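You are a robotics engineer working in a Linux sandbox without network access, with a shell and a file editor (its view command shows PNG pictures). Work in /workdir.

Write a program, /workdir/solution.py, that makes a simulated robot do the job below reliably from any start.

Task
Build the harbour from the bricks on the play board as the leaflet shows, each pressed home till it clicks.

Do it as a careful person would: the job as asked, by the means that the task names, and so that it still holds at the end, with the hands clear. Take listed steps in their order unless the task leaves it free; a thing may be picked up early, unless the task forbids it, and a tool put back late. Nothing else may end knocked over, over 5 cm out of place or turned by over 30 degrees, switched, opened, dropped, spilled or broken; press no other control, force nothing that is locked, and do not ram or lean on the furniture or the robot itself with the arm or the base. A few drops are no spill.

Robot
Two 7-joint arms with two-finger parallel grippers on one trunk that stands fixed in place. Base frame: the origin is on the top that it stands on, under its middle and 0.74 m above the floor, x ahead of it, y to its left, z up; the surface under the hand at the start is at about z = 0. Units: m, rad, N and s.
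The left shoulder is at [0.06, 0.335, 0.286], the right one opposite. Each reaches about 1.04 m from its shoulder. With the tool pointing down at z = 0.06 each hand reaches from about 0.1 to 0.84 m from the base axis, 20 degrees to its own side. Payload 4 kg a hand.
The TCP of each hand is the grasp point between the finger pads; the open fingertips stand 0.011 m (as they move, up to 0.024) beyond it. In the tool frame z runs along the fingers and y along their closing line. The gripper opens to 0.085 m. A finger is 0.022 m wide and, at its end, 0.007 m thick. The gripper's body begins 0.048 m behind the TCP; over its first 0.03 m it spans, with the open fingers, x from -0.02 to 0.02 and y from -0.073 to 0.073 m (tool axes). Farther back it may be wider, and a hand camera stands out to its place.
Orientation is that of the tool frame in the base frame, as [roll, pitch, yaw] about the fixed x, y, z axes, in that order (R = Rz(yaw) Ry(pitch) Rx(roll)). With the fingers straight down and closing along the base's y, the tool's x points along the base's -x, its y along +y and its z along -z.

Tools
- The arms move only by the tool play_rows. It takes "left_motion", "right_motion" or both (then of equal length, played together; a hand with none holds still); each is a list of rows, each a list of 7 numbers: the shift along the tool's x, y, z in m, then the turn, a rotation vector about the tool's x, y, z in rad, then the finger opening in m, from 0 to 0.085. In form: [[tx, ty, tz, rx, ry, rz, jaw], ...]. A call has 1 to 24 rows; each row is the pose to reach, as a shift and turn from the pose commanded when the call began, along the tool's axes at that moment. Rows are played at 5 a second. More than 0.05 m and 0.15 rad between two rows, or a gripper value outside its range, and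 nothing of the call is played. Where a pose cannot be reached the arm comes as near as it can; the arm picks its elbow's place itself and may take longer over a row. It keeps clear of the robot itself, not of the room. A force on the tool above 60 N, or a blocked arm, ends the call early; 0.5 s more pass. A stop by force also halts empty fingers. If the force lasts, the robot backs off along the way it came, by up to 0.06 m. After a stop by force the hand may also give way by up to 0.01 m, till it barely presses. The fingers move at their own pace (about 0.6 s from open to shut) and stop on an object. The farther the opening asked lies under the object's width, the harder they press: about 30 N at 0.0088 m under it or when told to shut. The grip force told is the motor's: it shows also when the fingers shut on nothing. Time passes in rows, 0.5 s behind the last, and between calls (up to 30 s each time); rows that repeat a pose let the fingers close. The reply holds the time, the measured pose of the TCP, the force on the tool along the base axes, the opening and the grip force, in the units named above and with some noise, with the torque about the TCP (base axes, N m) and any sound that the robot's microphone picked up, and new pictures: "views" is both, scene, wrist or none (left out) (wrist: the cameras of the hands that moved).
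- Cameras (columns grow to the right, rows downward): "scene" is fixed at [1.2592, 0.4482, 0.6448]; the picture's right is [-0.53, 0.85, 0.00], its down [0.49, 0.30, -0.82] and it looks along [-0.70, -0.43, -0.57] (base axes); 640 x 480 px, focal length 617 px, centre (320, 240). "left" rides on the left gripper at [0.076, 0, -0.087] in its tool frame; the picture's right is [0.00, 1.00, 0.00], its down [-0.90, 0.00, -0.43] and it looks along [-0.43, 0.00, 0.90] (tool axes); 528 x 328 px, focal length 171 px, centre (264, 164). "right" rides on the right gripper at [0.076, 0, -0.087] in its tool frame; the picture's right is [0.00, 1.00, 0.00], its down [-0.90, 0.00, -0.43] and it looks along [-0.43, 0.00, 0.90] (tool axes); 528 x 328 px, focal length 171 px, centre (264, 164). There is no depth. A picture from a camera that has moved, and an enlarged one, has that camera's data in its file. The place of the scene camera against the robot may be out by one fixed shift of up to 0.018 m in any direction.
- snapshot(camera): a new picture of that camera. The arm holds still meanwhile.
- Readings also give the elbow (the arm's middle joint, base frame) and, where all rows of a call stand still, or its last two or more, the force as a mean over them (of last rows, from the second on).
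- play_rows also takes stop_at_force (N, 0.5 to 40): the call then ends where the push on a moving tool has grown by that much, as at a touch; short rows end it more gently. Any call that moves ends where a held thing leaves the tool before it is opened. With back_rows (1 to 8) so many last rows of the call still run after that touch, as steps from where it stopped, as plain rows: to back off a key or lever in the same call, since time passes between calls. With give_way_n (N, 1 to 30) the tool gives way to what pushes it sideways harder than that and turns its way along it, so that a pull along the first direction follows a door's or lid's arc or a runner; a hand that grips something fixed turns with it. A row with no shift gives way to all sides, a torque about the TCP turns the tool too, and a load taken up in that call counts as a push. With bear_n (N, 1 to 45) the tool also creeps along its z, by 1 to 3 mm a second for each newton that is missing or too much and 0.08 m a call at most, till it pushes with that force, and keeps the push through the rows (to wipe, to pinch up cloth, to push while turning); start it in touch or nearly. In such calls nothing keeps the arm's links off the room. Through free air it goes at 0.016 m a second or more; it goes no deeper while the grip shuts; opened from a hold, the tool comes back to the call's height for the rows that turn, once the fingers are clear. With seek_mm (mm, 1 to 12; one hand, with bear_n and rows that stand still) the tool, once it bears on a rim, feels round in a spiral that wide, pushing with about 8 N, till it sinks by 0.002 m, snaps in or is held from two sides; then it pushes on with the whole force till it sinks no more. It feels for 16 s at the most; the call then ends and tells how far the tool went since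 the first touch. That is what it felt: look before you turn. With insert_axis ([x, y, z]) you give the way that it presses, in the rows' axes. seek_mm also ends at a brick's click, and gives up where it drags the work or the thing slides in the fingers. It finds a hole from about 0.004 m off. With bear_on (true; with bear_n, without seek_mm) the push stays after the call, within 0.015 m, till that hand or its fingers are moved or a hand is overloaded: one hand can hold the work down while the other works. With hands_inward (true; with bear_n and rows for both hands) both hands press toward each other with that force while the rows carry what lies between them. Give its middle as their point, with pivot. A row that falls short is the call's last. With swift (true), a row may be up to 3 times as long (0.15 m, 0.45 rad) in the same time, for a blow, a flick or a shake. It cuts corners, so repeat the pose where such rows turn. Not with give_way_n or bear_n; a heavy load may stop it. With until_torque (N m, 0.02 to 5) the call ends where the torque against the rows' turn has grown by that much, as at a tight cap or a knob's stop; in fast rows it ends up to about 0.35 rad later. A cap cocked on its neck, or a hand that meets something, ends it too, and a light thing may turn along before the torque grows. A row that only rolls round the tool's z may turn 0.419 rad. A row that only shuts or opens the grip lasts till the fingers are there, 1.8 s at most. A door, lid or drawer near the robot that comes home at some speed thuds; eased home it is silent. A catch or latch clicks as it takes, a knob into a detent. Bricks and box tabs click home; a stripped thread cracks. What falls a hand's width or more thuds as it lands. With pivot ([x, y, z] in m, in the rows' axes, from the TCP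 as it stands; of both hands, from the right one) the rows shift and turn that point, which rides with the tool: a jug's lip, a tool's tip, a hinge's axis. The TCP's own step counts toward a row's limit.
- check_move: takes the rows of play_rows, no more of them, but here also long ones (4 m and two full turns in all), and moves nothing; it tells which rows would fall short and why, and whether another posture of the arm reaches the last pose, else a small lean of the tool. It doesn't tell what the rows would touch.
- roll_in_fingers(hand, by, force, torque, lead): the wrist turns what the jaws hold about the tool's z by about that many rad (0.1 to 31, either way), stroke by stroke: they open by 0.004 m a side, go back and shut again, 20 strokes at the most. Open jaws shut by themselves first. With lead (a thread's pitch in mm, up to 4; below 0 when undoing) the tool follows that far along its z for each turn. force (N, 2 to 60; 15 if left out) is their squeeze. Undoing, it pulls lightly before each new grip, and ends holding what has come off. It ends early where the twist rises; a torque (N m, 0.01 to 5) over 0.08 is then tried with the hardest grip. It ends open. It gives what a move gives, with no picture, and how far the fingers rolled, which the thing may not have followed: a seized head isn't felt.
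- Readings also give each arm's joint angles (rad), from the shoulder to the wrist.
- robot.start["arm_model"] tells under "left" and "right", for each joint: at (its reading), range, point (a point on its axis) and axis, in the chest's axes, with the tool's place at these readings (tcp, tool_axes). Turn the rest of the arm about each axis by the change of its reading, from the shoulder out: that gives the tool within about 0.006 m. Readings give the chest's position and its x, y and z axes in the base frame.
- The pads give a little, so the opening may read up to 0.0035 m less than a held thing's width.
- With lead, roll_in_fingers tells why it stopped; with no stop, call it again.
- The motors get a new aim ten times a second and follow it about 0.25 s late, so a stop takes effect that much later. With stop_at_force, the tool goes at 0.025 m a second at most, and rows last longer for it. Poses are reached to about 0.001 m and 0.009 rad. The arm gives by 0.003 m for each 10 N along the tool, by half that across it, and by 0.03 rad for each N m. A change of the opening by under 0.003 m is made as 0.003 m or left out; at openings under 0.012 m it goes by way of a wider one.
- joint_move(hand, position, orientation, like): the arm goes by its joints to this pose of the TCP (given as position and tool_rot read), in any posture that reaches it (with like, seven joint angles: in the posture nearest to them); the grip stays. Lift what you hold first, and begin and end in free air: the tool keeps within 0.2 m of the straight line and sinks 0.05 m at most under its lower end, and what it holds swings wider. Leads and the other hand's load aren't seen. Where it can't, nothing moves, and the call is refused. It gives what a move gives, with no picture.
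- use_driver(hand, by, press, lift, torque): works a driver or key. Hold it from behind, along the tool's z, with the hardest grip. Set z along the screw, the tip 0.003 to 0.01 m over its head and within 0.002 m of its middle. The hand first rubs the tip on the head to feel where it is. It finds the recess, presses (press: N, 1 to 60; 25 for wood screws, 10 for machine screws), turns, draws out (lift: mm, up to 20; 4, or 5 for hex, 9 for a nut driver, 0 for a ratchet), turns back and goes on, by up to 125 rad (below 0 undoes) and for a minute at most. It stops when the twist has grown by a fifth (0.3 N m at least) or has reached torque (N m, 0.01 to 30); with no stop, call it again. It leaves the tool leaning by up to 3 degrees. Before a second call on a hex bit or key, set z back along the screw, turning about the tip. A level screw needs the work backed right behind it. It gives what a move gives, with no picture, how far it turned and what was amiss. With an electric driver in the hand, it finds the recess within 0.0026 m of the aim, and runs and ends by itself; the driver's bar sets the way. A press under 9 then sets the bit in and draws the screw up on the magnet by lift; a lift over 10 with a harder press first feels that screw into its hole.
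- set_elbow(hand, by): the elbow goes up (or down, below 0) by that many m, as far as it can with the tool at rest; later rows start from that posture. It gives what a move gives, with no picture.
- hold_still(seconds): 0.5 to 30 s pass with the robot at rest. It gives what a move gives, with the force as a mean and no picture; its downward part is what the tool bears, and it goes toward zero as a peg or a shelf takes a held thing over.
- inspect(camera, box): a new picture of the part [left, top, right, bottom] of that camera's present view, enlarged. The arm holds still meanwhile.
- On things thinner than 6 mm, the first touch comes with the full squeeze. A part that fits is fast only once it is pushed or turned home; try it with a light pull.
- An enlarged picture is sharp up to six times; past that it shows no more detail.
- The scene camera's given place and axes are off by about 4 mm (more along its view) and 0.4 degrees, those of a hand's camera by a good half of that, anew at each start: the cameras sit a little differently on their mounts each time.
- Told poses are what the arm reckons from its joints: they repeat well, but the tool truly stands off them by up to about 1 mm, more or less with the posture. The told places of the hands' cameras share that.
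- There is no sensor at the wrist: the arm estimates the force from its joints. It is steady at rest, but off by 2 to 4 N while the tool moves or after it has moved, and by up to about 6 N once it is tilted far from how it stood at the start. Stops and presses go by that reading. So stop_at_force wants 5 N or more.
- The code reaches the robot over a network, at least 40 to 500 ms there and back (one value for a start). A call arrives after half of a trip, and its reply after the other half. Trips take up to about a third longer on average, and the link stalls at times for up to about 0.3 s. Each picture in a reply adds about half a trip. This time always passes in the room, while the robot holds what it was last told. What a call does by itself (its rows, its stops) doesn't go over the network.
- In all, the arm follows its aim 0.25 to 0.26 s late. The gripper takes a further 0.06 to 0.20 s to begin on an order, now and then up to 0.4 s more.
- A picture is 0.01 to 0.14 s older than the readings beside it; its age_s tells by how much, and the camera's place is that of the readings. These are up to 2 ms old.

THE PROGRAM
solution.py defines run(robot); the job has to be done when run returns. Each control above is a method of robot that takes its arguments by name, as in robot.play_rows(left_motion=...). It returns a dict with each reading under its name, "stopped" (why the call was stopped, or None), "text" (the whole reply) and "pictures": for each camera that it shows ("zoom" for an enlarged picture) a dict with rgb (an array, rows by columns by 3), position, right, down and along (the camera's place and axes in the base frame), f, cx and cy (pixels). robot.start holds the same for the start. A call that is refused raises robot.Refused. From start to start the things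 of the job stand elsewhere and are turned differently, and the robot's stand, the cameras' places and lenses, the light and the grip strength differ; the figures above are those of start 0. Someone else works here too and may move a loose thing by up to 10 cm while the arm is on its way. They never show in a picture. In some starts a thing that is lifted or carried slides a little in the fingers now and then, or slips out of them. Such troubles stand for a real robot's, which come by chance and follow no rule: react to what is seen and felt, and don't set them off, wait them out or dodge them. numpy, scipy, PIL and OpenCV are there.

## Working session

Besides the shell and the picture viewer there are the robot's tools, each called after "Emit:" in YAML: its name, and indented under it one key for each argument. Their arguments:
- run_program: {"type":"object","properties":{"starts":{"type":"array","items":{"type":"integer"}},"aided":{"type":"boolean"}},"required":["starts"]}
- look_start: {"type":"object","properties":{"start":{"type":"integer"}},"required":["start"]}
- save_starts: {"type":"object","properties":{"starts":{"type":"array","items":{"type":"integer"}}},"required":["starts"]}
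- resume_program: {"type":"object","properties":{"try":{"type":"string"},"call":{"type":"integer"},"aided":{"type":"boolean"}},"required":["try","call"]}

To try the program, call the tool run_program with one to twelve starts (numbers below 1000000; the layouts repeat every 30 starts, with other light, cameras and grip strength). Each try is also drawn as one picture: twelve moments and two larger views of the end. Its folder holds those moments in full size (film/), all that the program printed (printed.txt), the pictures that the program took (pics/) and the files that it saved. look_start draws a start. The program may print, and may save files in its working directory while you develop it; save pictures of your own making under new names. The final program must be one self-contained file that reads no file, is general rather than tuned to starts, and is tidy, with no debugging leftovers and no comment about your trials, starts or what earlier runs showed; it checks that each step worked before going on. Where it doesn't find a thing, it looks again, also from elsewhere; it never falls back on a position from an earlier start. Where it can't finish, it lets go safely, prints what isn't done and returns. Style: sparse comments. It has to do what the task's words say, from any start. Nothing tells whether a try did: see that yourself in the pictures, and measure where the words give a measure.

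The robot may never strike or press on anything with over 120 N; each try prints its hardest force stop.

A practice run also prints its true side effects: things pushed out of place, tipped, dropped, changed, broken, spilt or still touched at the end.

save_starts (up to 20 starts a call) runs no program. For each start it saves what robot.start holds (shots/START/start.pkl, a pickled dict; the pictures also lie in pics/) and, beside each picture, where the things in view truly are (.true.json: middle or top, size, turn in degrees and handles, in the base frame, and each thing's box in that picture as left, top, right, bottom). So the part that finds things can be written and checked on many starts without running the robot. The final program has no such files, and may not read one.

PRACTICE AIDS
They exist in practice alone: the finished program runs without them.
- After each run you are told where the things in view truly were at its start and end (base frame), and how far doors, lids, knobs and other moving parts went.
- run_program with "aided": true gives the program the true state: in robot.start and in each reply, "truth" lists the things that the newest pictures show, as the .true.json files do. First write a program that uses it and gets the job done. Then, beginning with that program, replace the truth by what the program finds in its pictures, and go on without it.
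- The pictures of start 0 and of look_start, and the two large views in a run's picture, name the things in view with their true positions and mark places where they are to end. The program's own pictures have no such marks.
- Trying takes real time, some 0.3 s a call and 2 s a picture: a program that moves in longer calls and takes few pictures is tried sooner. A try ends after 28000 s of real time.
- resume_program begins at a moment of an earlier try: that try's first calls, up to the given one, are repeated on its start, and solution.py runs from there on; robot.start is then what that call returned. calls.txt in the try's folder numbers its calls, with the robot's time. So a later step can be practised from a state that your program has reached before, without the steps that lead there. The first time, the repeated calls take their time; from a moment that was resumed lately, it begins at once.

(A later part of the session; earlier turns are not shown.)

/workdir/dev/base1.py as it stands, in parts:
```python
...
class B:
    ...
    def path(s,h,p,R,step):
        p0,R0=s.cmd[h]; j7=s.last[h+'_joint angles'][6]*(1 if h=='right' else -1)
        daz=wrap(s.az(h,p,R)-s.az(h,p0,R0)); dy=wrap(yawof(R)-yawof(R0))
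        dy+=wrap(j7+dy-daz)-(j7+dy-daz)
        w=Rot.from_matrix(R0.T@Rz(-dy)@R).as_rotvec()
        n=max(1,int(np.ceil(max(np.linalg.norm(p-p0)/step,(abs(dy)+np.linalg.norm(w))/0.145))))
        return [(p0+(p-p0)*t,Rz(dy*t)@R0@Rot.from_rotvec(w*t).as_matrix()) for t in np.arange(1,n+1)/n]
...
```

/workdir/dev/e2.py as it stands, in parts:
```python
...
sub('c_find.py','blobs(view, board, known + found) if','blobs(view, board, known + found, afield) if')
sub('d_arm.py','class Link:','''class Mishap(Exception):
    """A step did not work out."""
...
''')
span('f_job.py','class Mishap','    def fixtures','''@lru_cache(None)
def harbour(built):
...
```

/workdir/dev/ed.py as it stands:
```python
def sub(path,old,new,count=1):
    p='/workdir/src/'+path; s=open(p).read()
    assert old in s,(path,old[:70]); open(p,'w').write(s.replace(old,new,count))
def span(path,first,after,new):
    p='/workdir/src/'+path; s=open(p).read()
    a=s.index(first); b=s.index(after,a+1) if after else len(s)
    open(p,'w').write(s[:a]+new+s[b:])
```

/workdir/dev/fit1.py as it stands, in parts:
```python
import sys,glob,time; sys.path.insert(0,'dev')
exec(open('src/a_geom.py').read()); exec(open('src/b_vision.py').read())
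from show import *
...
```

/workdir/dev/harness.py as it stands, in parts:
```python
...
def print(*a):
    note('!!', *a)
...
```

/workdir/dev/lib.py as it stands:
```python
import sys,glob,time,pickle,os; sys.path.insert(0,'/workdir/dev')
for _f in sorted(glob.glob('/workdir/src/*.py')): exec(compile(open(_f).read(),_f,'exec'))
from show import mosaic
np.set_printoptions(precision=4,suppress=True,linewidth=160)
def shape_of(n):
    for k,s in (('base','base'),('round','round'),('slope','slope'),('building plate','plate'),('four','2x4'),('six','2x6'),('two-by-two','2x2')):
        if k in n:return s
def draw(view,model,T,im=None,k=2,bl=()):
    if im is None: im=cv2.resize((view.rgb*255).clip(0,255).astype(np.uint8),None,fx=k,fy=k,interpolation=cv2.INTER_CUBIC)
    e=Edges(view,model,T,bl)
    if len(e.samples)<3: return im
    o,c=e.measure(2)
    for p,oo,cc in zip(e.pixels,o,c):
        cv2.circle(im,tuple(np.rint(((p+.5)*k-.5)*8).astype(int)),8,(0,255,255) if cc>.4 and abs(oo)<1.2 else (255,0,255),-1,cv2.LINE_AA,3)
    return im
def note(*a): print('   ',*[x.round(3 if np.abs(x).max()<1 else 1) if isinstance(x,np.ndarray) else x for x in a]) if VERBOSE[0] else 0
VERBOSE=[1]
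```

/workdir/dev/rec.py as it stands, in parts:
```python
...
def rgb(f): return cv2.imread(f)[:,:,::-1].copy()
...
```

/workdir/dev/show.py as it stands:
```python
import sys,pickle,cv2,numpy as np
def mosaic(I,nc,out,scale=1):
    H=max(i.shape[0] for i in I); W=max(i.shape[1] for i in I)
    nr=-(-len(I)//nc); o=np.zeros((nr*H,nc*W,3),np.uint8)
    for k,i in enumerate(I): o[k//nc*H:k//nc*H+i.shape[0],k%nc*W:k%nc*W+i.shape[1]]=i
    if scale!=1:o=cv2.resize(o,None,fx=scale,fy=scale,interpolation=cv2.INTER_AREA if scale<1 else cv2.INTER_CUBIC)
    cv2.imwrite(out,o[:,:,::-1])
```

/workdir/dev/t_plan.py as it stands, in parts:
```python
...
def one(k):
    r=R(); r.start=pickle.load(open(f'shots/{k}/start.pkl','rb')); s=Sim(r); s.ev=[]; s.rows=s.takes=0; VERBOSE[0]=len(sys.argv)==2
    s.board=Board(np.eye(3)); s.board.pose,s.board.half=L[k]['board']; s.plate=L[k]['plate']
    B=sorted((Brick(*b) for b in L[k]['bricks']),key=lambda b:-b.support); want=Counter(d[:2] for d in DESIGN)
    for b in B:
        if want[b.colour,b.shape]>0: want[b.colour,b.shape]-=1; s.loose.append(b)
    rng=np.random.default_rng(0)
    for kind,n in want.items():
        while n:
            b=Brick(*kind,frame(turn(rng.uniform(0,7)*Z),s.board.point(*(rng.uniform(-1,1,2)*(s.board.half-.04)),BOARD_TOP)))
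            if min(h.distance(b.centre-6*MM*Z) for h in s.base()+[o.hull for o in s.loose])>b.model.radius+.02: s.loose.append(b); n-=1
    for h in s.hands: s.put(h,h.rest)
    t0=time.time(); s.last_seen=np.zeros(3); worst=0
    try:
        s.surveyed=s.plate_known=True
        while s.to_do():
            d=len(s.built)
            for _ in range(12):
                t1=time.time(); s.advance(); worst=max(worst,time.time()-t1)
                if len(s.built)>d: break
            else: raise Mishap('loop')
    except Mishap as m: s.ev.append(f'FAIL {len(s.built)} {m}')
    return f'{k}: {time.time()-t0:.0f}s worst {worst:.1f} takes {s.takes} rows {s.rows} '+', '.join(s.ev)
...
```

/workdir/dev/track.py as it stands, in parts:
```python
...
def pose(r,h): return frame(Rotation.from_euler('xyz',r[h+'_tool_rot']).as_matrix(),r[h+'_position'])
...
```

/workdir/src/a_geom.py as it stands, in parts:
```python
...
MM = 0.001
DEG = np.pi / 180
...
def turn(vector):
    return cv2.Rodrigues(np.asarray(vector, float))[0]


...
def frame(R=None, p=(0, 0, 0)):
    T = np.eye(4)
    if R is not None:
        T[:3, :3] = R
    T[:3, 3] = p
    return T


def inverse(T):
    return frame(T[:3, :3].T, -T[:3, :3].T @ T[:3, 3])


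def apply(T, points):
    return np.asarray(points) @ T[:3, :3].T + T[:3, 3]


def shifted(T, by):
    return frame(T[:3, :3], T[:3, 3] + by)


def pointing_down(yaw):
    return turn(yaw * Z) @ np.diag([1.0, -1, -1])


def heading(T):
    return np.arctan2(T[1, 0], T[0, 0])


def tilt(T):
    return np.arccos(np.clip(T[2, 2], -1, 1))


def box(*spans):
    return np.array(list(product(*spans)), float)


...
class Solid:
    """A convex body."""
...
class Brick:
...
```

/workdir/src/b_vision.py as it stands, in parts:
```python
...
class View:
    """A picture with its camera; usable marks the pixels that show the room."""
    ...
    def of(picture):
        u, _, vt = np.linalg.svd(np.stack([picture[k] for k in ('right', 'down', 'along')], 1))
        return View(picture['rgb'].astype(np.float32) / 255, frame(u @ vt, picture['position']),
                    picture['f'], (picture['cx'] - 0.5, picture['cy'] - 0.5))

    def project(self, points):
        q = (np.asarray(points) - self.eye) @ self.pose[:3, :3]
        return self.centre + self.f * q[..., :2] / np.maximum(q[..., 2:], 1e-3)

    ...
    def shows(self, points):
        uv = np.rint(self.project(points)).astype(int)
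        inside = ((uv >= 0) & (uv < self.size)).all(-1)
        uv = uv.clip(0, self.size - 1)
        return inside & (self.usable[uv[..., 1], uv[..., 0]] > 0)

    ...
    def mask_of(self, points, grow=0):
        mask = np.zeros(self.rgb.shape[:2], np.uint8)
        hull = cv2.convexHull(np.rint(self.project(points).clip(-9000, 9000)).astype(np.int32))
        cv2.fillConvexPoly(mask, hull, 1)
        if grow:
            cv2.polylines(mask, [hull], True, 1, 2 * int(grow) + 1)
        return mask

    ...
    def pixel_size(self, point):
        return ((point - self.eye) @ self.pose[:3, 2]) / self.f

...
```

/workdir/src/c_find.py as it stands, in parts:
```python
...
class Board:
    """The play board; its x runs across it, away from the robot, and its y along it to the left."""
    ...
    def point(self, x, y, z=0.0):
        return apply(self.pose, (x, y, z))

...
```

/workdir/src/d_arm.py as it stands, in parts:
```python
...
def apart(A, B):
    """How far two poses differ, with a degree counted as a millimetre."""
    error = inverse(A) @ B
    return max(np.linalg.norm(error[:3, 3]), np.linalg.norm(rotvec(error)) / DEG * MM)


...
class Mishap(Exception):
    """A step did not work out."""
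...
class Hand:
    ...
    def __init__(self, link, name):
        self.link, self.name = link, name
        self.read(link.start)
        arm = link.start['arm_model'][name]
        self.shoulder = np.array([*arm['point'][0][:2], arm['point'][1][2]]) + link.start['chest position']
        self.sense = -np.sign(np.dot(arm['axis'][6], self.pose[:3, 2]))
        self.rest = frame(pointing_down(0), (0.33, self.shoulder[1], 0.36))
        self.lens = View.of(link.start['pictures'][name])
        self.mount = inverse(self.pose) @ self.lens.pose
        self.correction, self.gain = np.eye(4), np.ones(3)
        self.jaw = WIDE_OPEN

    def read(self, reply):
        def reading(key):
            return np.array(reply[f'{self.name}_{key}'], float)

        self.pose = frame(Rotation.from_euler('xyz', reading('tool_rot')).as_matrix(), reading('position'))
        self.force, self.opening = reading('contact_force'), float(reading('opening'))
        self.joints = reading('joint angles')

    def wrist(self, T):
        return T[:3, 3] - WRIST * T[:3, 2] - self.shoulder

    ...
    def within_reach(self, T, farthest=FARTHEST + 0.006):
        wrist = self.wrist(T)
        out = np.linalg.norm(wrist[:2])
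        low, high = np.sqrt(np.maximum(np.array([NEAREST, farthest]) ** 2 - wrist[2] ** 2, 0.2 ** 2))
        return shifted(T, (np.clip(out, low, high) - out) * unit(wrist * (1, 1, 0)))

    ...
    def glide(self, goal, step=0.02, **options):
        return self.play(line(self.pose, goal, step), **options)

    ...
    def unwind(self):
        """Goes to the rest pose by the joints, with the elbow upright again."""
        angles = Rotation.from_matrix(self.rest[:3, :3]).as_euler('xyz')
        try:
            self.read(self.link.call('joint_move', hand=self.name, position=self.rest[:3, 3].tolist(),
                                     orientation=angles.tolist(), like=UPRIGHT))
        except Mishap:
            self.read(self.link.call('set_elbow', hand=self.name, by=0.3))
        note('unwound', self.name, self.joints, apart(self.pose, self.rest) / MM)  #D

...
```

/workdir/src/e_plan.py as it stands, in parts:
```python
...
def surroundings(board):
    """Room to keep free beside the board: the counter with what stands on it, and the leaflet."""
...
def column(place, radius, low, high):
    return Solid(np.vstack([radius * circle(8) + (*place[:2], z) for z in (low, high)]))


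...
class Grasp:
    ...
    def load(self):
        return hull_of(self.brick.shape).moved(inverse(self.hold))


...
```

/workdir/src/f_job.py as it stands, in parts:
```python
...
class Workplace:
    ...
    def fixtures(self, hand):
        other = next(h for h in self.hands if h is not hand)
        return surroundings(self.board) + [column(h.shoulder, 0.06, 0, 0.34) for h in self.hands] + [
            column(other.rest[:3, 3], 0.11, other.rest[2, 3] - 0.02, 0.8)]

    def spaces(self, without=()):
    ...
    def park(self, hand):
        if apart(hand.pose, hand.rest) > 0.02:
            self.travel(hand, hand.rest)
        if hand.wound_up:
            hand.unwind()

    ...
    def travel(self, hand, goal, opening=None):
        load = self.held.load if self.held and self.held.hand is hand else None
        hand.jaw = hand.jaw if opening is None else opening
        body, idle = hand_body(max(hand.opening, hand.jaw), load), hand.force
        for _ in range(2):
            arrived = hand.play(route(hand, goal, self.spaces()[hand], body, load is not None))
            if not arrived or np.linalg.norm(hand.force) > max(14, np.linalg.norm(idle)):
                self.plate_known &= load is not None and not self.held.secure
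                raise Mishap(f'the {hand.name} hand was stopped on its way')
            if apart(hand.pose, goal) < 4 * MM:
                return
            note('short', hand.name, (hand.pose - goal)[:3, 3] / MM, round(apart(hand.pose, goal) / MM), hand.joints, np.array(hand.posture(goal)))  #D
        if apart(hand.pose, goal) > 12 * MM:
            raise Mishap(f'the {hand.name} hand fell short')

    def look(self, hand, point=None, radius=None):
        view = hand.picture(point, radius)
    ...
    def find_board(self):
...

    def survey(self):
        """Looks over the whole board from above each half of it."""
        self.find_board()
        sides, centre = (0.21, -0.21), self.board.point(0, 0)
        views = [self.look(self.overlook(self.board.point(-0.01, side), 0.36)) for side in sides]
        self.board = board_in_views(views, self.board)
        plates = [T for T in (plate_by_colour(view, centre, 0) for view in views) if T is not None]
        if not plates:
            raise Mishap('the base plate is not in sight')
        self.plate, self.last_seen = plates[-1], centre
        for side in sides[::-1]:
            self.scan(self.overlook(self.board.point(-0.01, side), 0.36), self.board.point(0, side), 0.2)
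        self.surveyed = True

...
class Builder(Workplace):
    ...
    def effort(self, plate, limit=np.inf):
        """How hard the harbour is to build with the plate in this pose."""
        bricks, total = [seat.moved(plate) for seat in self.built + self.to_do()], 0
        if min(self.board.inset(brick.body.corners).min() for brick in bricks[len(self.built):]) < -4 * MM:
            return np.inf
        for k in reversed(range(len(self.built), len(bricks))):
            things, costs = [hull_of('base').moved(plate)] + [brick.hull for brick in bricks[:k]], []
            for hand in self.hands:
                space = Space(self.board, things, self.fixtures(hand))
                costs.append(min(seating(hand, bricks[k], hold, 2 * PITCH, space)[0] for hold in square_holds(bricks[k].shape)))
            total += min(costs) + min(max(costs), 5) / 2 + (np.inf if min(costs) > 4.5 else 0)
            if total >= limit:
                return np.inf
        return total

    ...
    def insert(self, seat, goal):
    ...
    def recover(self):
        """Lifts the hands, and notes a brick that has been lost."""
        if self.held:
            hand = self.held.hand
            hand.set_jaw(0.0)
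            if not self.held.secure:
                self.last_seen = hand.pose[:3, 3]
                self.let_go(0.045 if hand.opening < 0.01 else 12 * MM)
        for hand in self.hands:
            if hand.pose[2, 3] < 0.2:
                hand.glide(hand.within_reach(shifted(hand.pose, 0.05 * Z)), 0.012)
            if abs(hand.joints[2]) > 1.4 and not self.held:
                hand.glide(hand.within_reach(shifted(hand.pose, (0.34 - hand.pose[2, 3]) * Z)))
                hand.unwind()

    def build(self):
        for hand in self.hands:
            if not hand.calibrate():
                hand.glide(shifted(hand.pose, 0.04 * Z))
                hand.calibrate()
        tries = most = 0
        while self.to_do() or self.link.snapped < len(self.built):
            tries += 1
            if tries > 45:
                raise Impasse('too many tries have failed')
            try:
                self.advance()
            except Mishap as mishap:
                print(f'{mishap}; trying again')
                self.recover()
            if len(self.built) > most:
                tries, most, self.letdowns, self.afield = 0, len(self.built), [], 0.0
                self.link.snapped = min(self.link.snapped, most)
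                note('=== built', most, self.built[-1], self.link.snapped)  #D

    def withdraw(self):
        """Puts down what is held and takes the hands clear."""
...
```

View /workdir/v/a.png

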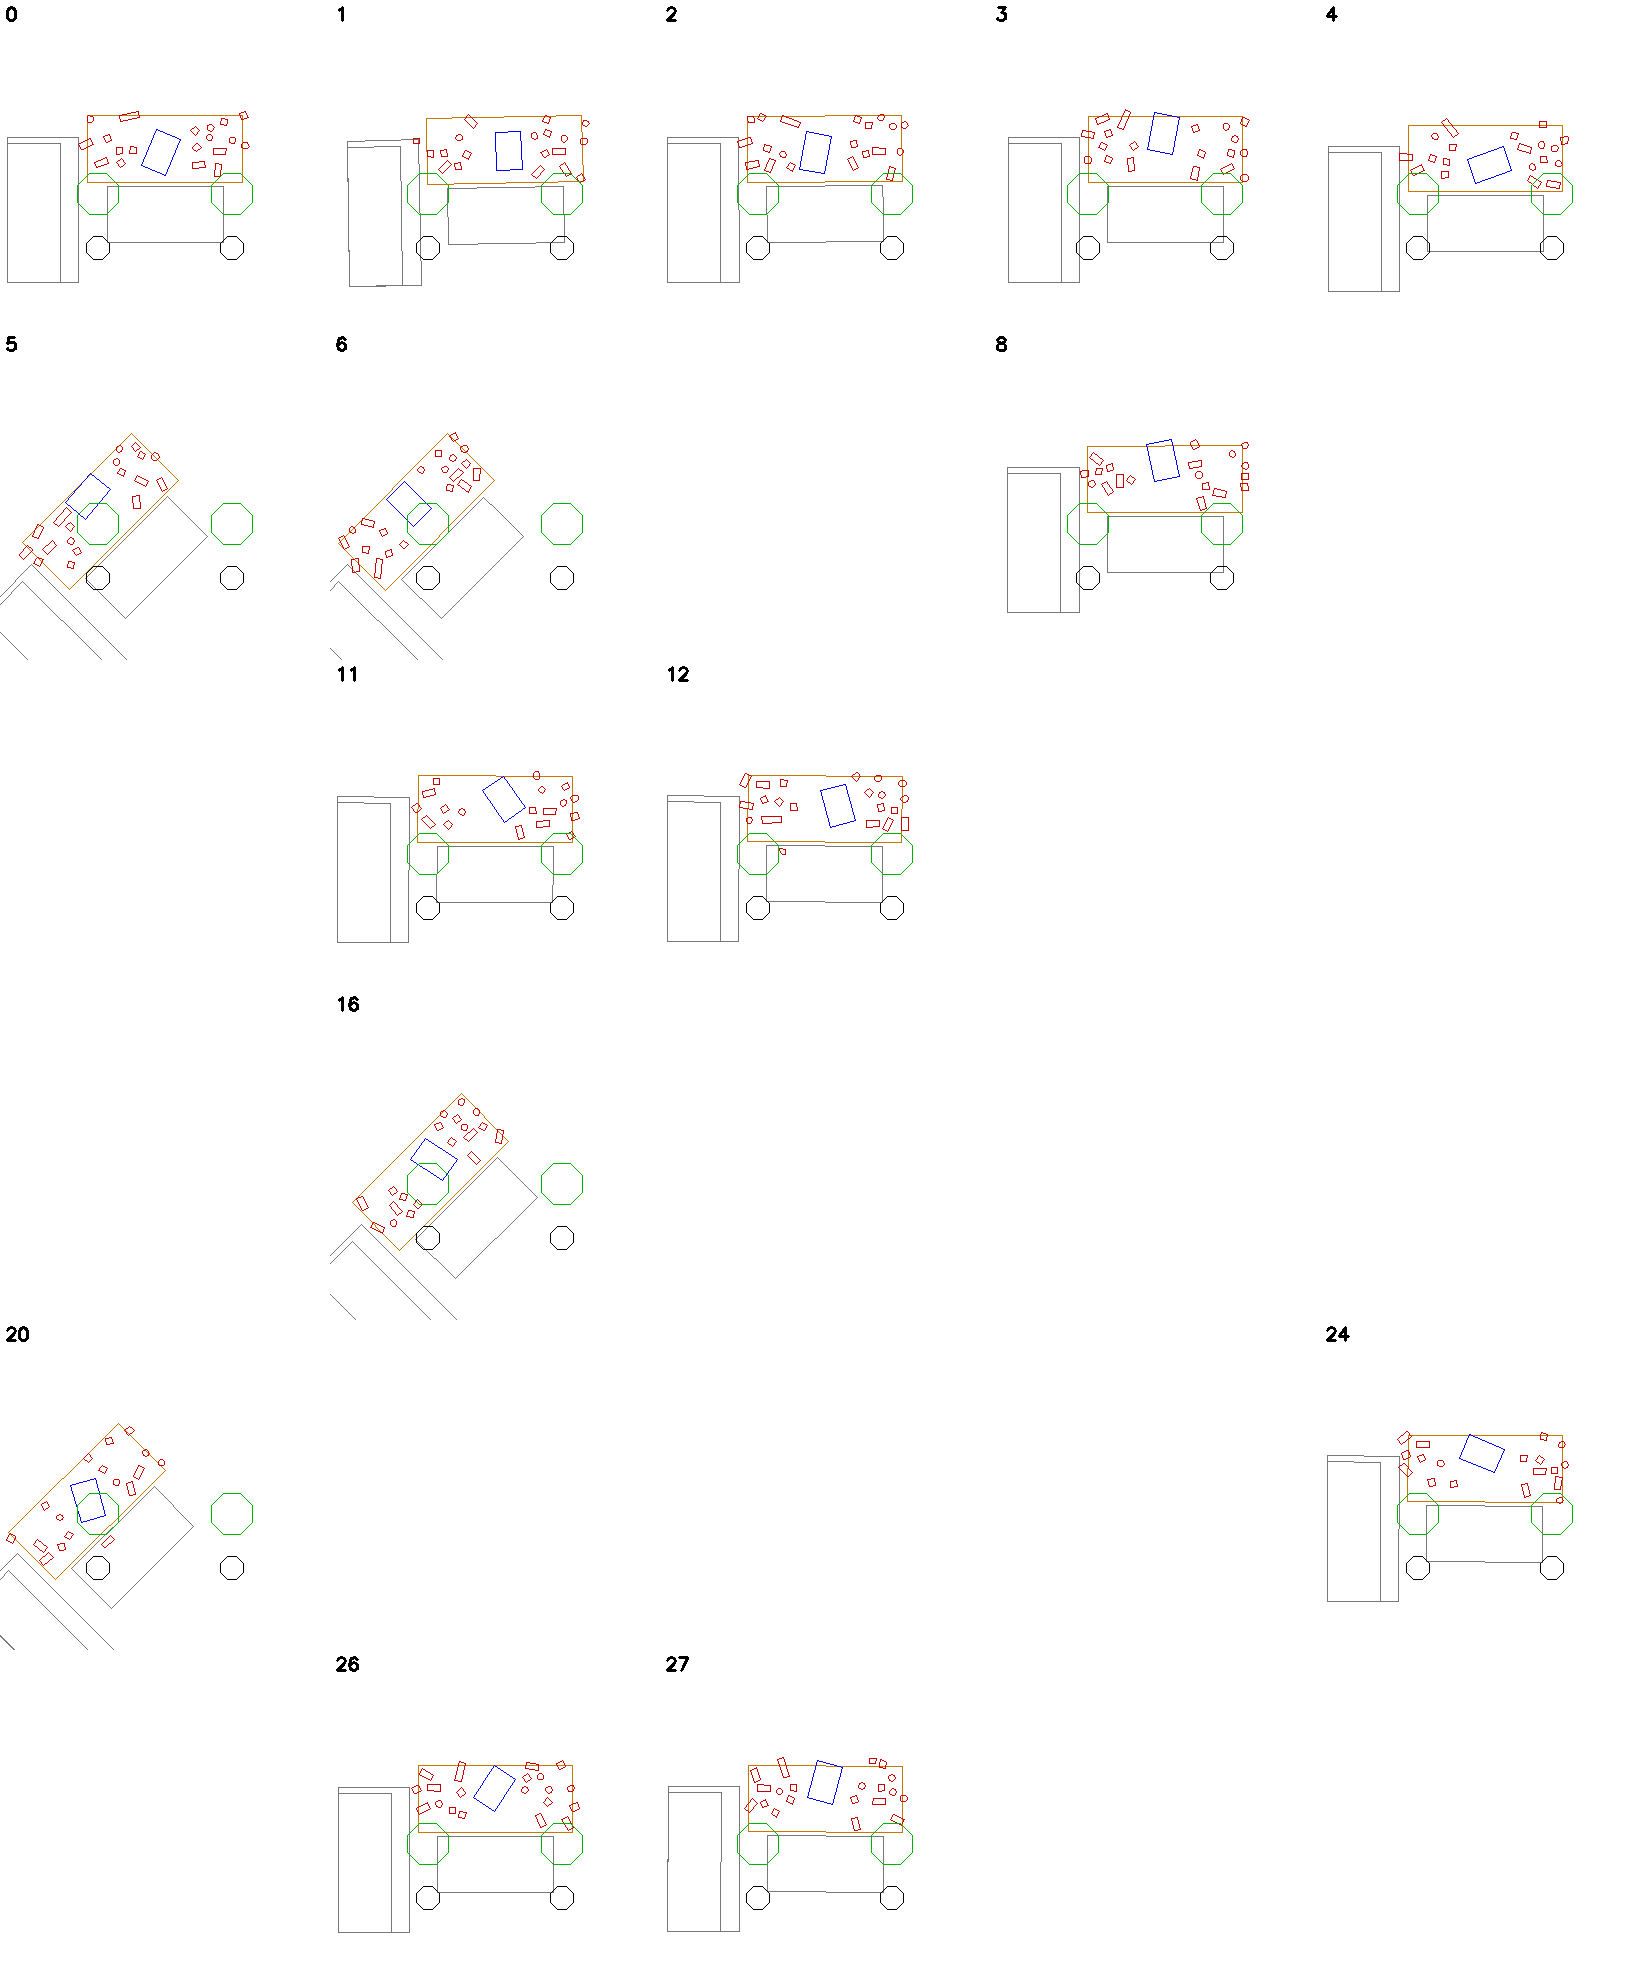

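```bash
cd /workdir/dev && python3 - <<'E'
from ed import *
sub('b_vision.py',"cv2.polylines(mask, [hull], True, 1, 2 * int(grow) + 1)","cv2.polylines(mask, [hull], True, 1, 2 * int(np.clip(grow, 0, 40)) + 1)")
sub('d_arm.py',"""        self.rest = frame(pointing_down(0), (0.33, self.shoulder[1], 0.36))
""","""        self.rest, self.barred = self.drawn_in(0), []
""")
sub('d_arm.py',"""    def wrist(self, T):
""","""    def drawn_in(self, outward):
        \"\"\"The tool's pose close to the shoulder, with the arm swung out to its own side by this angle.\"\"\"
        R = pointing_down(outward * np.sign(self.shoulder[1]))
        return frame(R, self.shoulder * (1, 1, 0) + R @ (0.23, 0, -0.36))

    def wrist(self, T):
""")
sub('d_arm.py',"""            return np.inf
        return (twist""","""            return np.inf
        if any(np.linalg.norm(self.wrist(T)[:2] - self.wrist(P)[:2]) < 0.04 and T[:3, 0] @ P[:3, 0] > 0.9
               for P in self.barred):
            return np.inf
        return (twist""")
sub('f_job.py',"""        other = next(h for h in self.hands if h is not hand)
        return surroundings(self.board) + [column(h.shoulder, 0.06, 0, 0.34) for h in self.hands] + [
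            column(other.rest[:3, 3], 0.11, other.rest[2, 3] - 0.02, 0.8)]
""","""        \"\"\"The surroundings, both shoulders, and the parked hand with all that lies behind it.\"\"\"
        parked = next(h for h in self.hands if h is not hand).rest[:3, 3]
        away = frame(turn(np.arctan2(*(parked - self.board.point(0, 0))[1::-1]) * Z), parked)
        return surroundings(self.board) + [column(h.shoulder, 0.06, 0, 0.34) for h in self.hands] + [
            Solid(apply(away, box((-0.1, 1), (-1, 1), (-0.15, 1))))]
""")
sub('f_job.py',"""        if apart(hand.pose, goal) > 12 * MM:
            raise Mishap(f'the {hand.name} hand fell short')""","""        if apart(hand.pose, goal) > 12 * MM:
            hand.barred.append(goal)
            hand.unwind()
            raise Mishap(f'the {hand.name} hand fell short')""")
sub('d_arm.py',"""        angles = Rotation.from_matrix(self.rest[:3, :3]).as_euler('xyz')
""","""        angles = Rotation.from_matrix(self.rest[:3, :3]).as_euler('xyz')
        if self.pose[2, 3] < 0.3:
            self.glide(self.within_reach(shifted(self.pose, (0.34 - self.pose[2, 3]) * Z)))
""")
sub('f_job.py',"""                hand.glide(hand.within_reach(shifted(hand.pose, (0.34 - hand.pose[2, 3]) * Z)))
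                hand.unwind()""","""                hand.unwind()""")
sub('f_job.py',"""        self.find_board()
        sides""","""        self.find_board()
        self.choose_rests()
        sides""")
sub('f_job.py',"""    def survey(self):
""","""    def choose_rests(self):
        \"\"\"Lets each hand wait as far out to its side as the board's ends allow.\"\"\"
        for hand in self.hands:
            for T in map(hand.drawn_in, np.arange(0, 80, 15) * DEG):
                if abs((inverse(self.board.pose) @ T)[1, 3]) < self.board.half[1] - 0.03:
                    hand.rest = T

    def survey(self):
""")
sub('f_job.py',"""            except Mishap as mishap:
                print(f'{mishap}; trying again')""","""            except (Mishap, cv2.error, np.linalg.LinAlgError) as mishap:
                print(f'{mishap}; trying again')""")
sub('f_job.py',"""                self.link.snapped = min(self.link.snapped, most)
""","""                self.link.snapped = min(self.link.snapped, most)
                for hand in self.hands:
                    hand.barred.clear()
""")
E
cd .. && sed -i 's/^    for h in s.hands: s.put(h,h.rest)/    s.choose_rests()\n    for h in s.hands: s.put(h,h.rest)/' dev/t_plan.py && export OMP_NUM_THREADS=1 && time python3 dev/t_plan.py
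```

```text
0: 8s worst 2.5 takes 21 rows 625 grey 2x4:15, down
1: 9s worst 2.5 takes 22 rows 741 black round:21, down, black round:11, down
2: 10s worst 2.7 takes 24 rows 714 red 2x4:14, down, black slope:19, down, black round:21, down, black round:12, down
3: 13s worst 5.2 takes 24 rows 773 red 2x4:22, down, red 2x4:11, down, black slope:10, down, white round:15, down
4: 10s worst 2.7 takes 23 rows 728 grey 2x4:14, down, black round:21, down, black round:11, down
5: 16s worst 7.5 takes 25 rows 805 green slope:10, down, yellow 2x2:14, down, green round:12, down, white 2x2:14, down, white slope:13, down
6: 10s worst 7.2 takes 6 rows 134 grey 2x4:7, FAIL 6 the red 2x4 cannot be gripped
8: 18s worst 7.0 takes 22 rows 629 drag 0.036, green slope:12, down, yellow 2x2:14, down
11: 11s worst 3.1 takes 22 rows 792 red round:12, down, yellow 2x2:17, down
12: 9s worst 3.0 takes 21 rows 652 red 2x4:14, down
16: 14s worst 6.4 takes 24 rows 798 grey 2x4:16, down, white round:12, down, yellow 2x2:13, down, white slope:11, down
20: 4s worst 3.1 takes 2 rows 33 FAIL 2 the grey 2x4 cannot be gripped
24: 14s worst 5.5 takes 22 rows 850 grey 2x4:16, down, white 2x2:15, down
26: 11s worst 3.1 takes 22 rows 729 yellow 2x2:16, down, red plate:13, down
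27: 19s worst 7.4 takes 22 rows 758 drag 0.036, red 2x4:5, green slope:15, down, green slope:19, down
real	1m35.743s
user	2m53.055s
sys	0m0.459s
```

```bash
cd /workdir && export OMP_NUM_THREADS=1; ls runs | grep "start6"; python3 - <<'E'
import sys; sys.path.insert(0,'dev')
from lib import *
import json
L=pickle.load(open('dev/layouts.pkl','rb'))
B=Board(np.eye(3)); B.pose,B.half=L[6]['board']; print(B.pose,B.half)
for b in L[6]['bricks']:
    b=Brick(*b); T=inverse(B.pose)@b.pose
    if T[1,3]>.25: print(b,T[:3,3],heading(T)/DEG,tilt(T)/DEG,T[:3,2])
E
ls shots/6 shots/6/pics
```

```text
008_start6
[[ 0.7066 -0.7077  0.      0.3898]
 [ 0.7077  0.7066  0.      0.393 ]
 [ 0.      0.      1.      0.    ]
 [ 0.      0.      0.      1.    ]] [0.1662 0.3859]
yellow 2x2 [0.0464 0.3123 0.009 ] 38.68222448400912 0.0 [0. 0. 1.]
white round [0.1624 0.2901 0.009 ] 29.974424040052316 0.0 [0. 0. 1.]
orange 2x6 [-0.0638  0.3333  0.009 ] -50.21700347182554 0.0 [0. 0. 1.]
red 2x4 [0.0267 0.4031 0.0045] -40.47921039242436 10.026403799219727 [0.0054 0.174  0.9847]
grey 2x4 [0.1494 0.3622 0.009 ] -16.96523470665863 0.0 [0. 0. 1.]
shots/6:
pics
start.pkl

shots/6/pics:
000_left.json
000_left.png
000_left.true.json
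000_right.json
000_right.png
000_right.true.json
000_scene.json
000_scene.png
000_scene.true.json
```

```bash
cd /workdir && export OMP_NUM_THREADS=1; ls runs/008_start6/pics | wc -l; ls runs/008_start6/pics | head -80 | tr '\n' ' '; cat dev/pm.py; cat dev/rec.py
```

```text
84
000_left.json 000_left.png 000_right.json 000_right.png 000_scene.json 000_scene.png 001_zoom.json 001_zoom.png 002_zoom.json 002_zoom.png 004_left.json 004_left.png 004_right.json 004_right.png 006_zoom.json 006_zoom.png 007_zoom.json 007_zoom.png 008_zoom.json 008_zoom.png 009_zoom.json 009_zoom.png 010_zoom.json 010_zoom.png 011_zoom.json 011_zoom.png 012_zoom.json 012_zoom.png 013_zoom.json 013_zoom.png 014_zoom.json 014_zoom.png 015_zoom.json 015_zoom.png 016_zoom.json 016_zoom.png 017_left.json 017_left.png 017_right.json 017_right.png 018_zoom.json 018_zoom.png 019_zoom.json 019_zoom.png 020_zoom.json 020_zoom.png 021_zoom.json 021_zoom.png 022_zoom.json 022_zoom.png 024_zoom.json 024_zoom.png 025_zoom.json 025_zoom.png 026_zoom.json 026_zoom.png 027_zoom.json 027_zoom.png 028_zoom.json 028_zoom.png 029_left.json 029_left.png 029_right.json 029_right.png 030_zoom.json 030_zoom.png 033_left.json 033_left.png 033_right.json 033_right.png 034_zoom.json 034_zoom.png 036_left.json 036_left.png 036_right.json 036_right.png 038_zoom.json 038_zoom.png 040_left.json 040_left.png import sys; sys.path.insert(0,'/workdir/dev')
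from rec import *
from show import mosaic
I=[]; L={}
for n in sys.argv[1:]:
    if not n.isdigit(): run=n; M=load(run)[2]; continue
    for (i,c),f in M.items():
        if i==int(n): im=cv2.resize(rgb(f),(528,328)); cv2.putText(im,f'{run} {n}',(3,14),0,.5,(255,0,255),1); I.append(im)
mosaic(I,min(3,len(I)),'/workdir/v/a.png')
import glob,pickle,cv2
def load(run):
    if not run.startswith('runs/'): run='runs/'+run
    st,C=pickle.load(open(run+'/calls.pkl','rb'))
    F=sorted((f for f in glob.glob(run+'/pics/*.png') if not f.split('/')[-1].startswith('000_')),key=lambda f:int(f.split('/')[-1].split('_')[0]))
    M={}
    for i,(n,k,r) in enumerate(C,1):
        P=r.get('pictures') or {}
        mine,F=F[:len(P)],F[len(P):]
        for name in P: M[i,name]=next(f for f in mine if f.endswith(name+'.png'))
    return st,C,M
def rgb(f): return cv2.imread(f)[:,:,::-1].copy()
class End(Exception): pass
class Fake:
    class Refused(Exception): pass
    def __init__(s,run,upto=10**9): s.start,s.C,s.M=load(run); s.i=0; s.upto=upto
    def __getattr__(s,name):
        def call(**k):
            if s.i>=min(s.upto,len(s.C)): raise End('end')
            n,kk,r=s.C[s.i]
            if n!=name or set(x for x in kk if 'motion' in x)!=set(x for x in k if 'motion' in x): raise End(f'diverged at {s.i+1}: {name} vs {n}')
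            s.i+=1
            if 'refused' in r: raise s.Refused(r['refused'])
            r=dict(r)
            if r.get('pictures'): r['pictures']={c:{**p,'rgb':rgb(s.M[s.i,c])} for c,p in r['pictures'].items()}
            return r
        return call
```

```bash
cd /workdir && export OMP_NUM_THREADS=1; cat > dev/counter.py <<'E'
from lib import *
from rec import *
L=pickle.load(open('dev/layouts.pkl','rb'))
out=[]
for run in sorted(glob.glob('runs/012_start*')):
    k=int(run.split('start')[1]); 
    if k not in L: continue
    st,C,M=load(run); B=Board(np.eye(3)); B.pose,B.half=L[k]['board']
    for (i,c),f in M.items():
        if c!='left': continue
        p=C[i-1][2]['pictures'][c]; e=apply(inverse(B.pose),p['position'])
        out.append((np.linalg.norm(e-(.06,.40,.15)),run,i,f,p,B,e))
out.sort(key=lambda o:o[0]); I=[]
seen=set()
for d,run,i,f,p,B,e in out:
    if run in seen: continue
    seen.add(run)
    v=View.of({**p,'rgb':rgb(f)}); im=cv2.resize(rgb(f),None,fx=1.5,fy=1.5)
    print(run,i,e,B.half)
    y=B.half[1]
    def ln(a,b,col):
        P=apply(B.pose,np.linspace(a,b,30)); P=P[v.pixel_size(P)>1e-4]
        if len(P)>1: cv2.polylines(im,[((v.project(P)+.5)*1.5).astype(np.int32)],False,col,1)
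    for z,col in ((0,(255,0,0)),(.155,(255,0,255))):
        ln((-.4,y+.044,z),(.06,y+.044,z),col); ln((.06,y+.044,z),(.06,y+.4,z),col)
    ln((.06,y+.044,0),(.06,y+.044,.155),(0,0,255))
    I.append(im)
    if len(I)==6: break
mosaic(I,2,'v/a.png')
E
python3 dev/counter.py
```

```text
runs/012_start20 206 [0.005  0.1445 0.1905] [0.1662 0.3865]
runs/012_start24 201 [0.129  0.1097 0.1896] [0.1658 0.3862]
runs/012_start5 271 [0.0441 0.0779 0.2103] [0.165 0.386]
runs/012_start11 100 [0.135  0.0773 0.1696] [0.1666 0.3865]
runs/012_start8 104 [0.1551 0.08   0.1737] [0.166 0.387]
runs/012_start2 539 [0.0733 0.0614 0.1888] [0.1656 0.3865]
```

View /workdir/v/a.png

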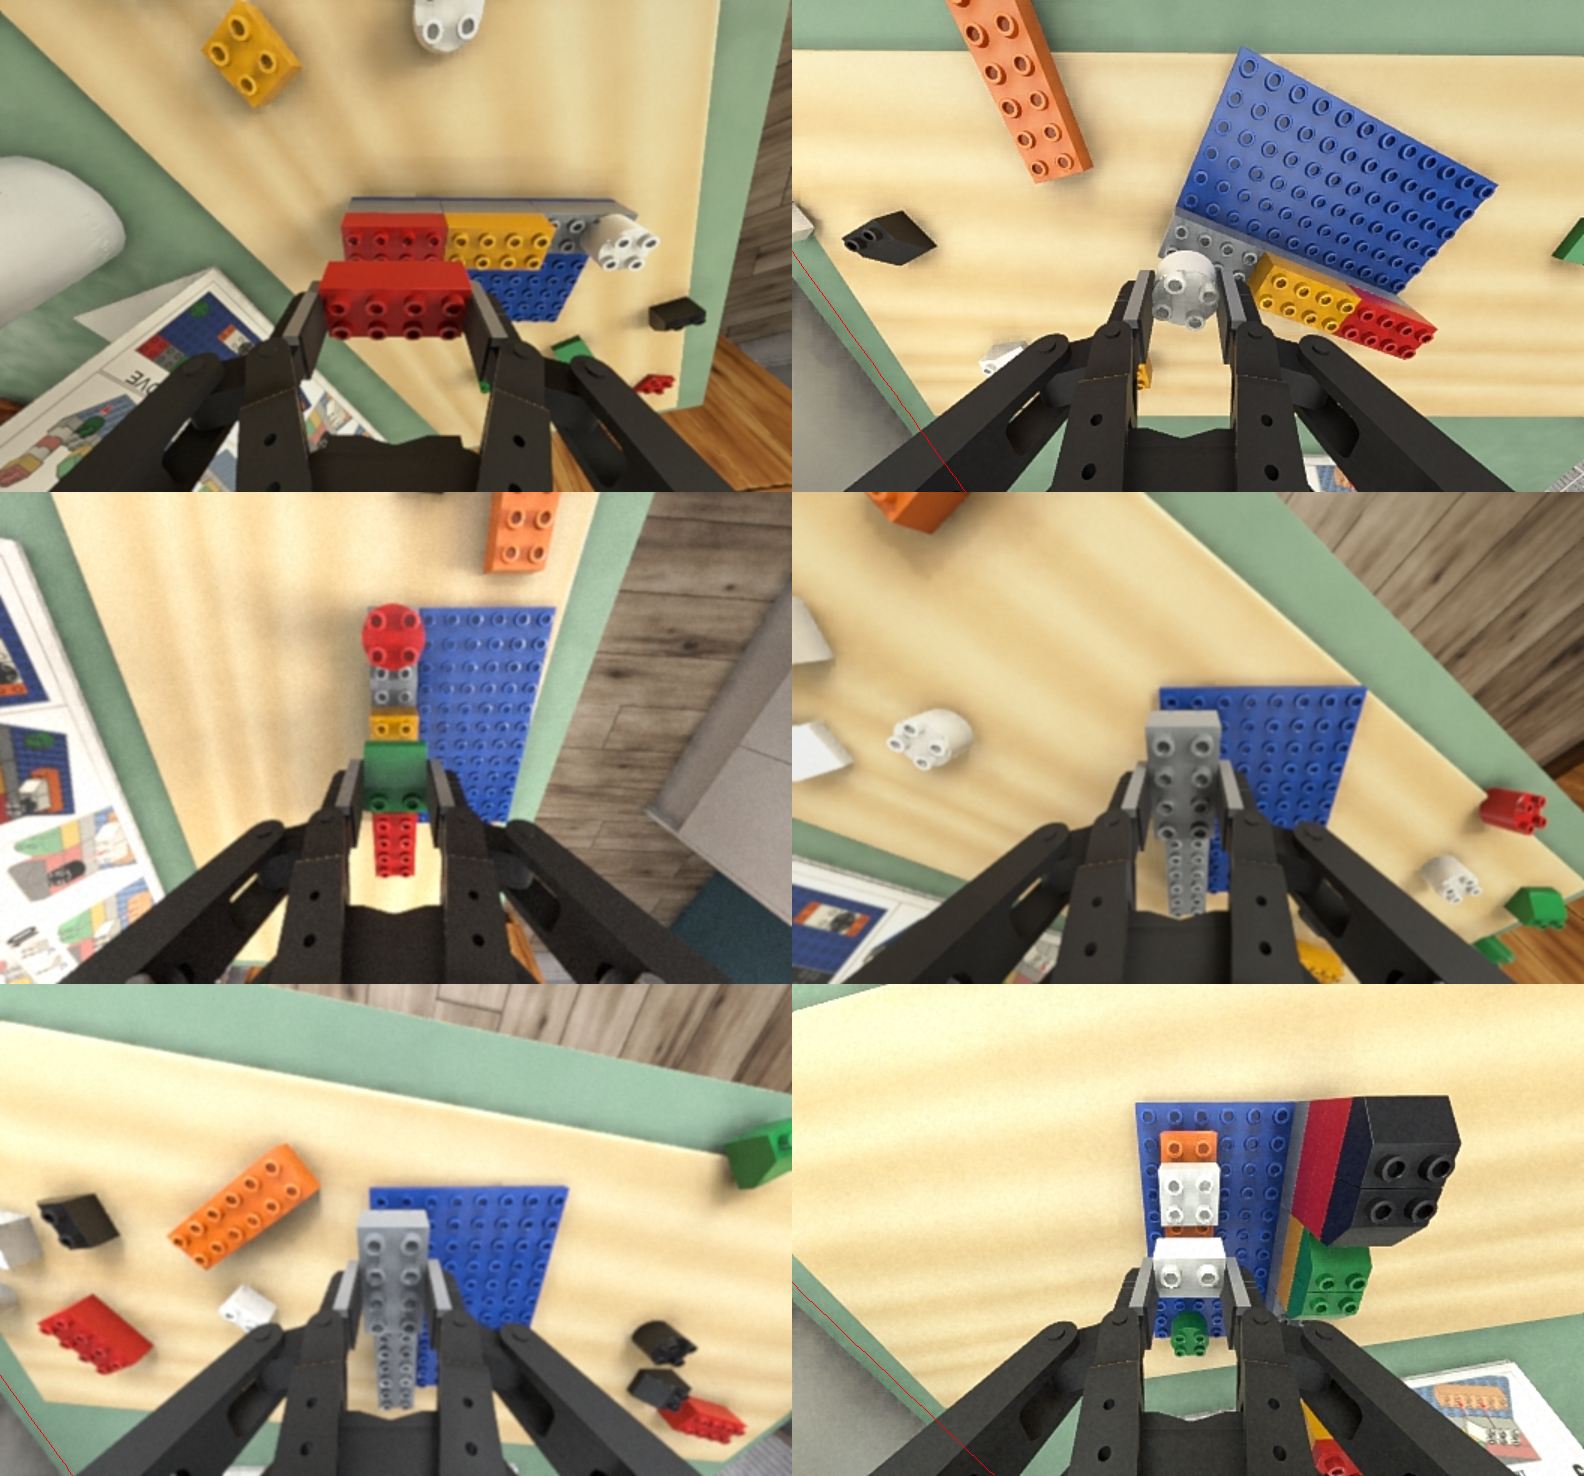

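```bash
cd /workdir && export OMP_NUM_THREADS=1; python3 - <<'E'
import re
s=open('dev/counter.py').read()
s=s.replace("        if c!='left': continue\n","        if c=='scene': continue\n")
s=s.replace("        out.append((np.linalg.norm(e-(.06,.40,.15)),run,i,f,p,B,e))","""        v=View.of({**p,'rgb':np.zeros((328,528,3))}); 
        if p['f']<260 and v.shows(apply(B.pose,[(.05,.43,.155),(.05,.43,0)])).all(): out.append((np.linalg.norm(e-(.2,.30,.25)),run,i,f,p,B,e))""")
s=s.replace("glob.glob('runs/012_start*')","glob.glob('runs/012_start*')+glob.glob('runs/008_start*')")
open('dev/counter.py','w').write(s)
E
python3 dev/counter.py
```

```text
Traceback (most recent call last):
  File "/workdir/dev/counter.py", line 8, in <module>
    st,C,M=load(run); B=Board(np.eye(3)); B.pose,B.half=L[k]['board']
           ~~~~^^^^^
  File "/workdir/dev/rec.py", line 4, in load
    st,C=pickle.load(open(run+'/calls.pkl','rb'))
                     ~~~~^^^^^^^^^^^^^^^^^^^^^^^
FileNotFoundError: [Errno 2] No such file or directory: 'runs/008_start1/calls.pkl'
```

View /workdir/v/a.png

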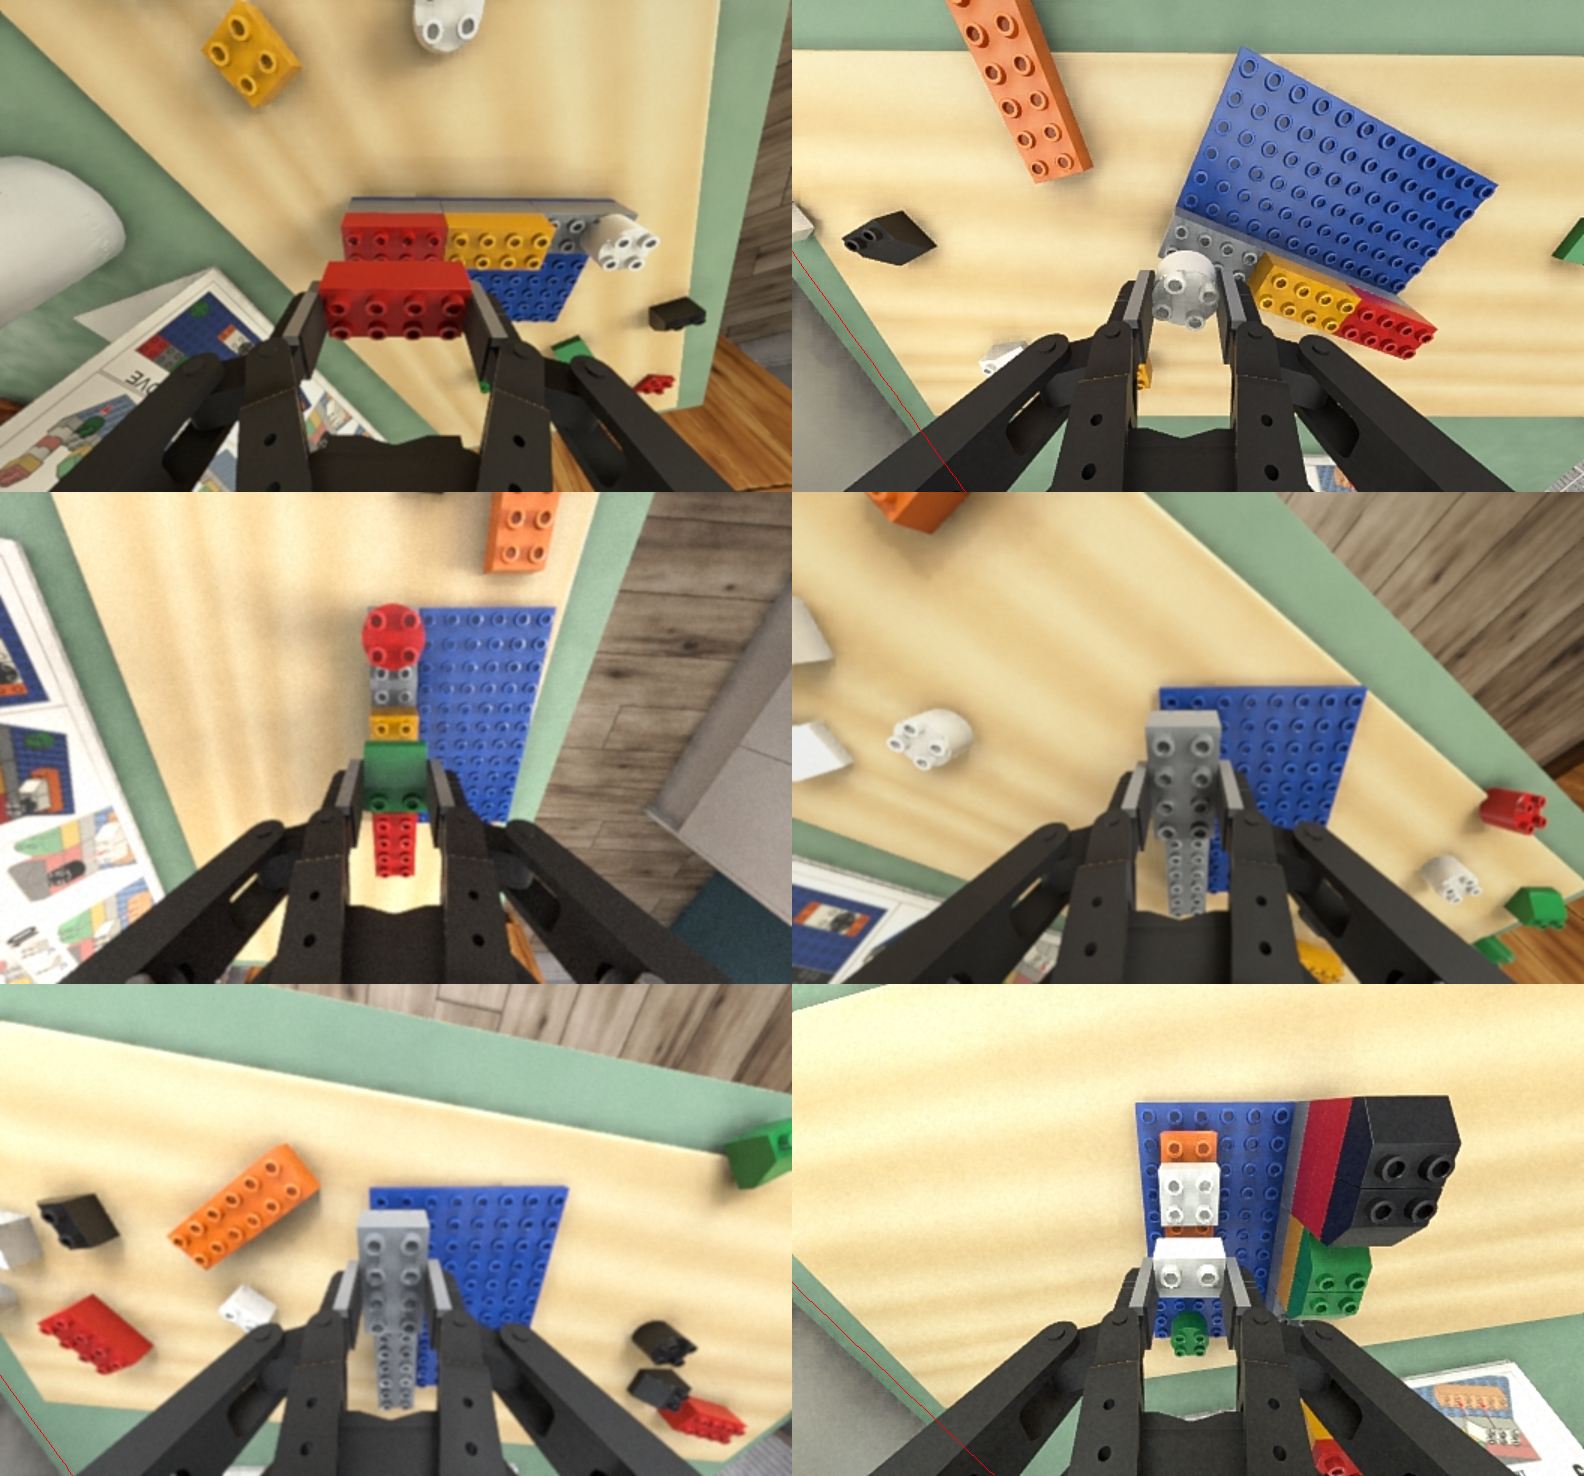

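```bash
cd /workdir && export OMP_NUM_THREADS=1; cat runs/008_start6/pics/004_left.json | head -c 600; cat > dev/counter.py <<'E'
from lib import *
from rec import *
import json
L=pickle.load(open('dev/layouts.pkl','rb'))
out=[]
for run in sorted(glob.glob('runs/008_start*')+glob.glob('runs/012_start*')):
    k=int(run.split('start')[1]); 
    if k not in L: continue
    B=Board(np.eye(3)); B.pose,B.half=L[k]['board']
    for f in glob.glob(run+'/pics/*.png'):
        if 'scene' in f: continue
        p=json.load(open(f[:-3]+'json'))
        if 'f' not in p: print(p); raise SystemExit
        e=apply(inverse(B.pose),p['position'])
        v=View.of({**p,'rgb':np.zeros((328,528,3))})
        if p['f']<300 and v.shows(apply(B.pose,[(.05,.43,.155),(.05,.43,0)])).all(): out.append((np.linalg.norm(e-(.2,.30,.25)),run,f,p,B,e))
out.sort(key=lambda o:o[0]); I=[]
seen=set()
for d,run,f,p,B,e in out:
    if run in seen: continue
    seen.add(run)
    v=View.of({**p,'rgb':rgb(f)}); im=cv2.resize(rgb(f),None,fx=1.5,fy=1.5)
    print(f,e,B.half)
    y=B.half[1]
    def ln(a,b,col):
        P=apply(B.pose,np.linspace(a,b,30)); P=P[v.pixel_size(P)>1e-4]
        if len(P)>1: cv2.polylines(im,[((v.project(P)+.5)*1.5).astype(np.int32)],False,col,1)
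    for z,col in ((0,(255,0,0)),(.155,(255,0,255))):
        ln((-.4,y+.044,z),(.06,y+.044,z),col); ln((.06,y+.044,z),(.06,y+.4,z),col)
    ln((.06,y+.044,0),(.06,y+.044,.155),(0,0,255))
    I.append(im)
    if len(I)==4: break
mosaic(I,2,'v/a.png')
E
python3 dev/counter.py
```

```text
{"position": [0.3064, 0.5878, 0.4473], "right": [0.6993, -0.7148, -0.0039], "down": [-0.6443, -0.6327, 0.4296], "along": [-0.3096, -0.2979, -0.9031], "f": 171.2, "cx": 264.0, "cy": 164.0, "age_s": 0.126}runs/008_start11/pics/041_left.png [0.1795 0.4018 0.2874] [0.1666 0.3865]
runs/008_start24/pics/041_left.png [0.173  0.4179 0.2874] [0.1658 0.3862]
runs/008_start12/pics/040_left.png [0.1574 0.4161 0.2868] [0.1655 0.3857]
runs/008_start1/pics/040_left.png [0.0952 0.3691 0.2863] [0.166  0.3877]
```

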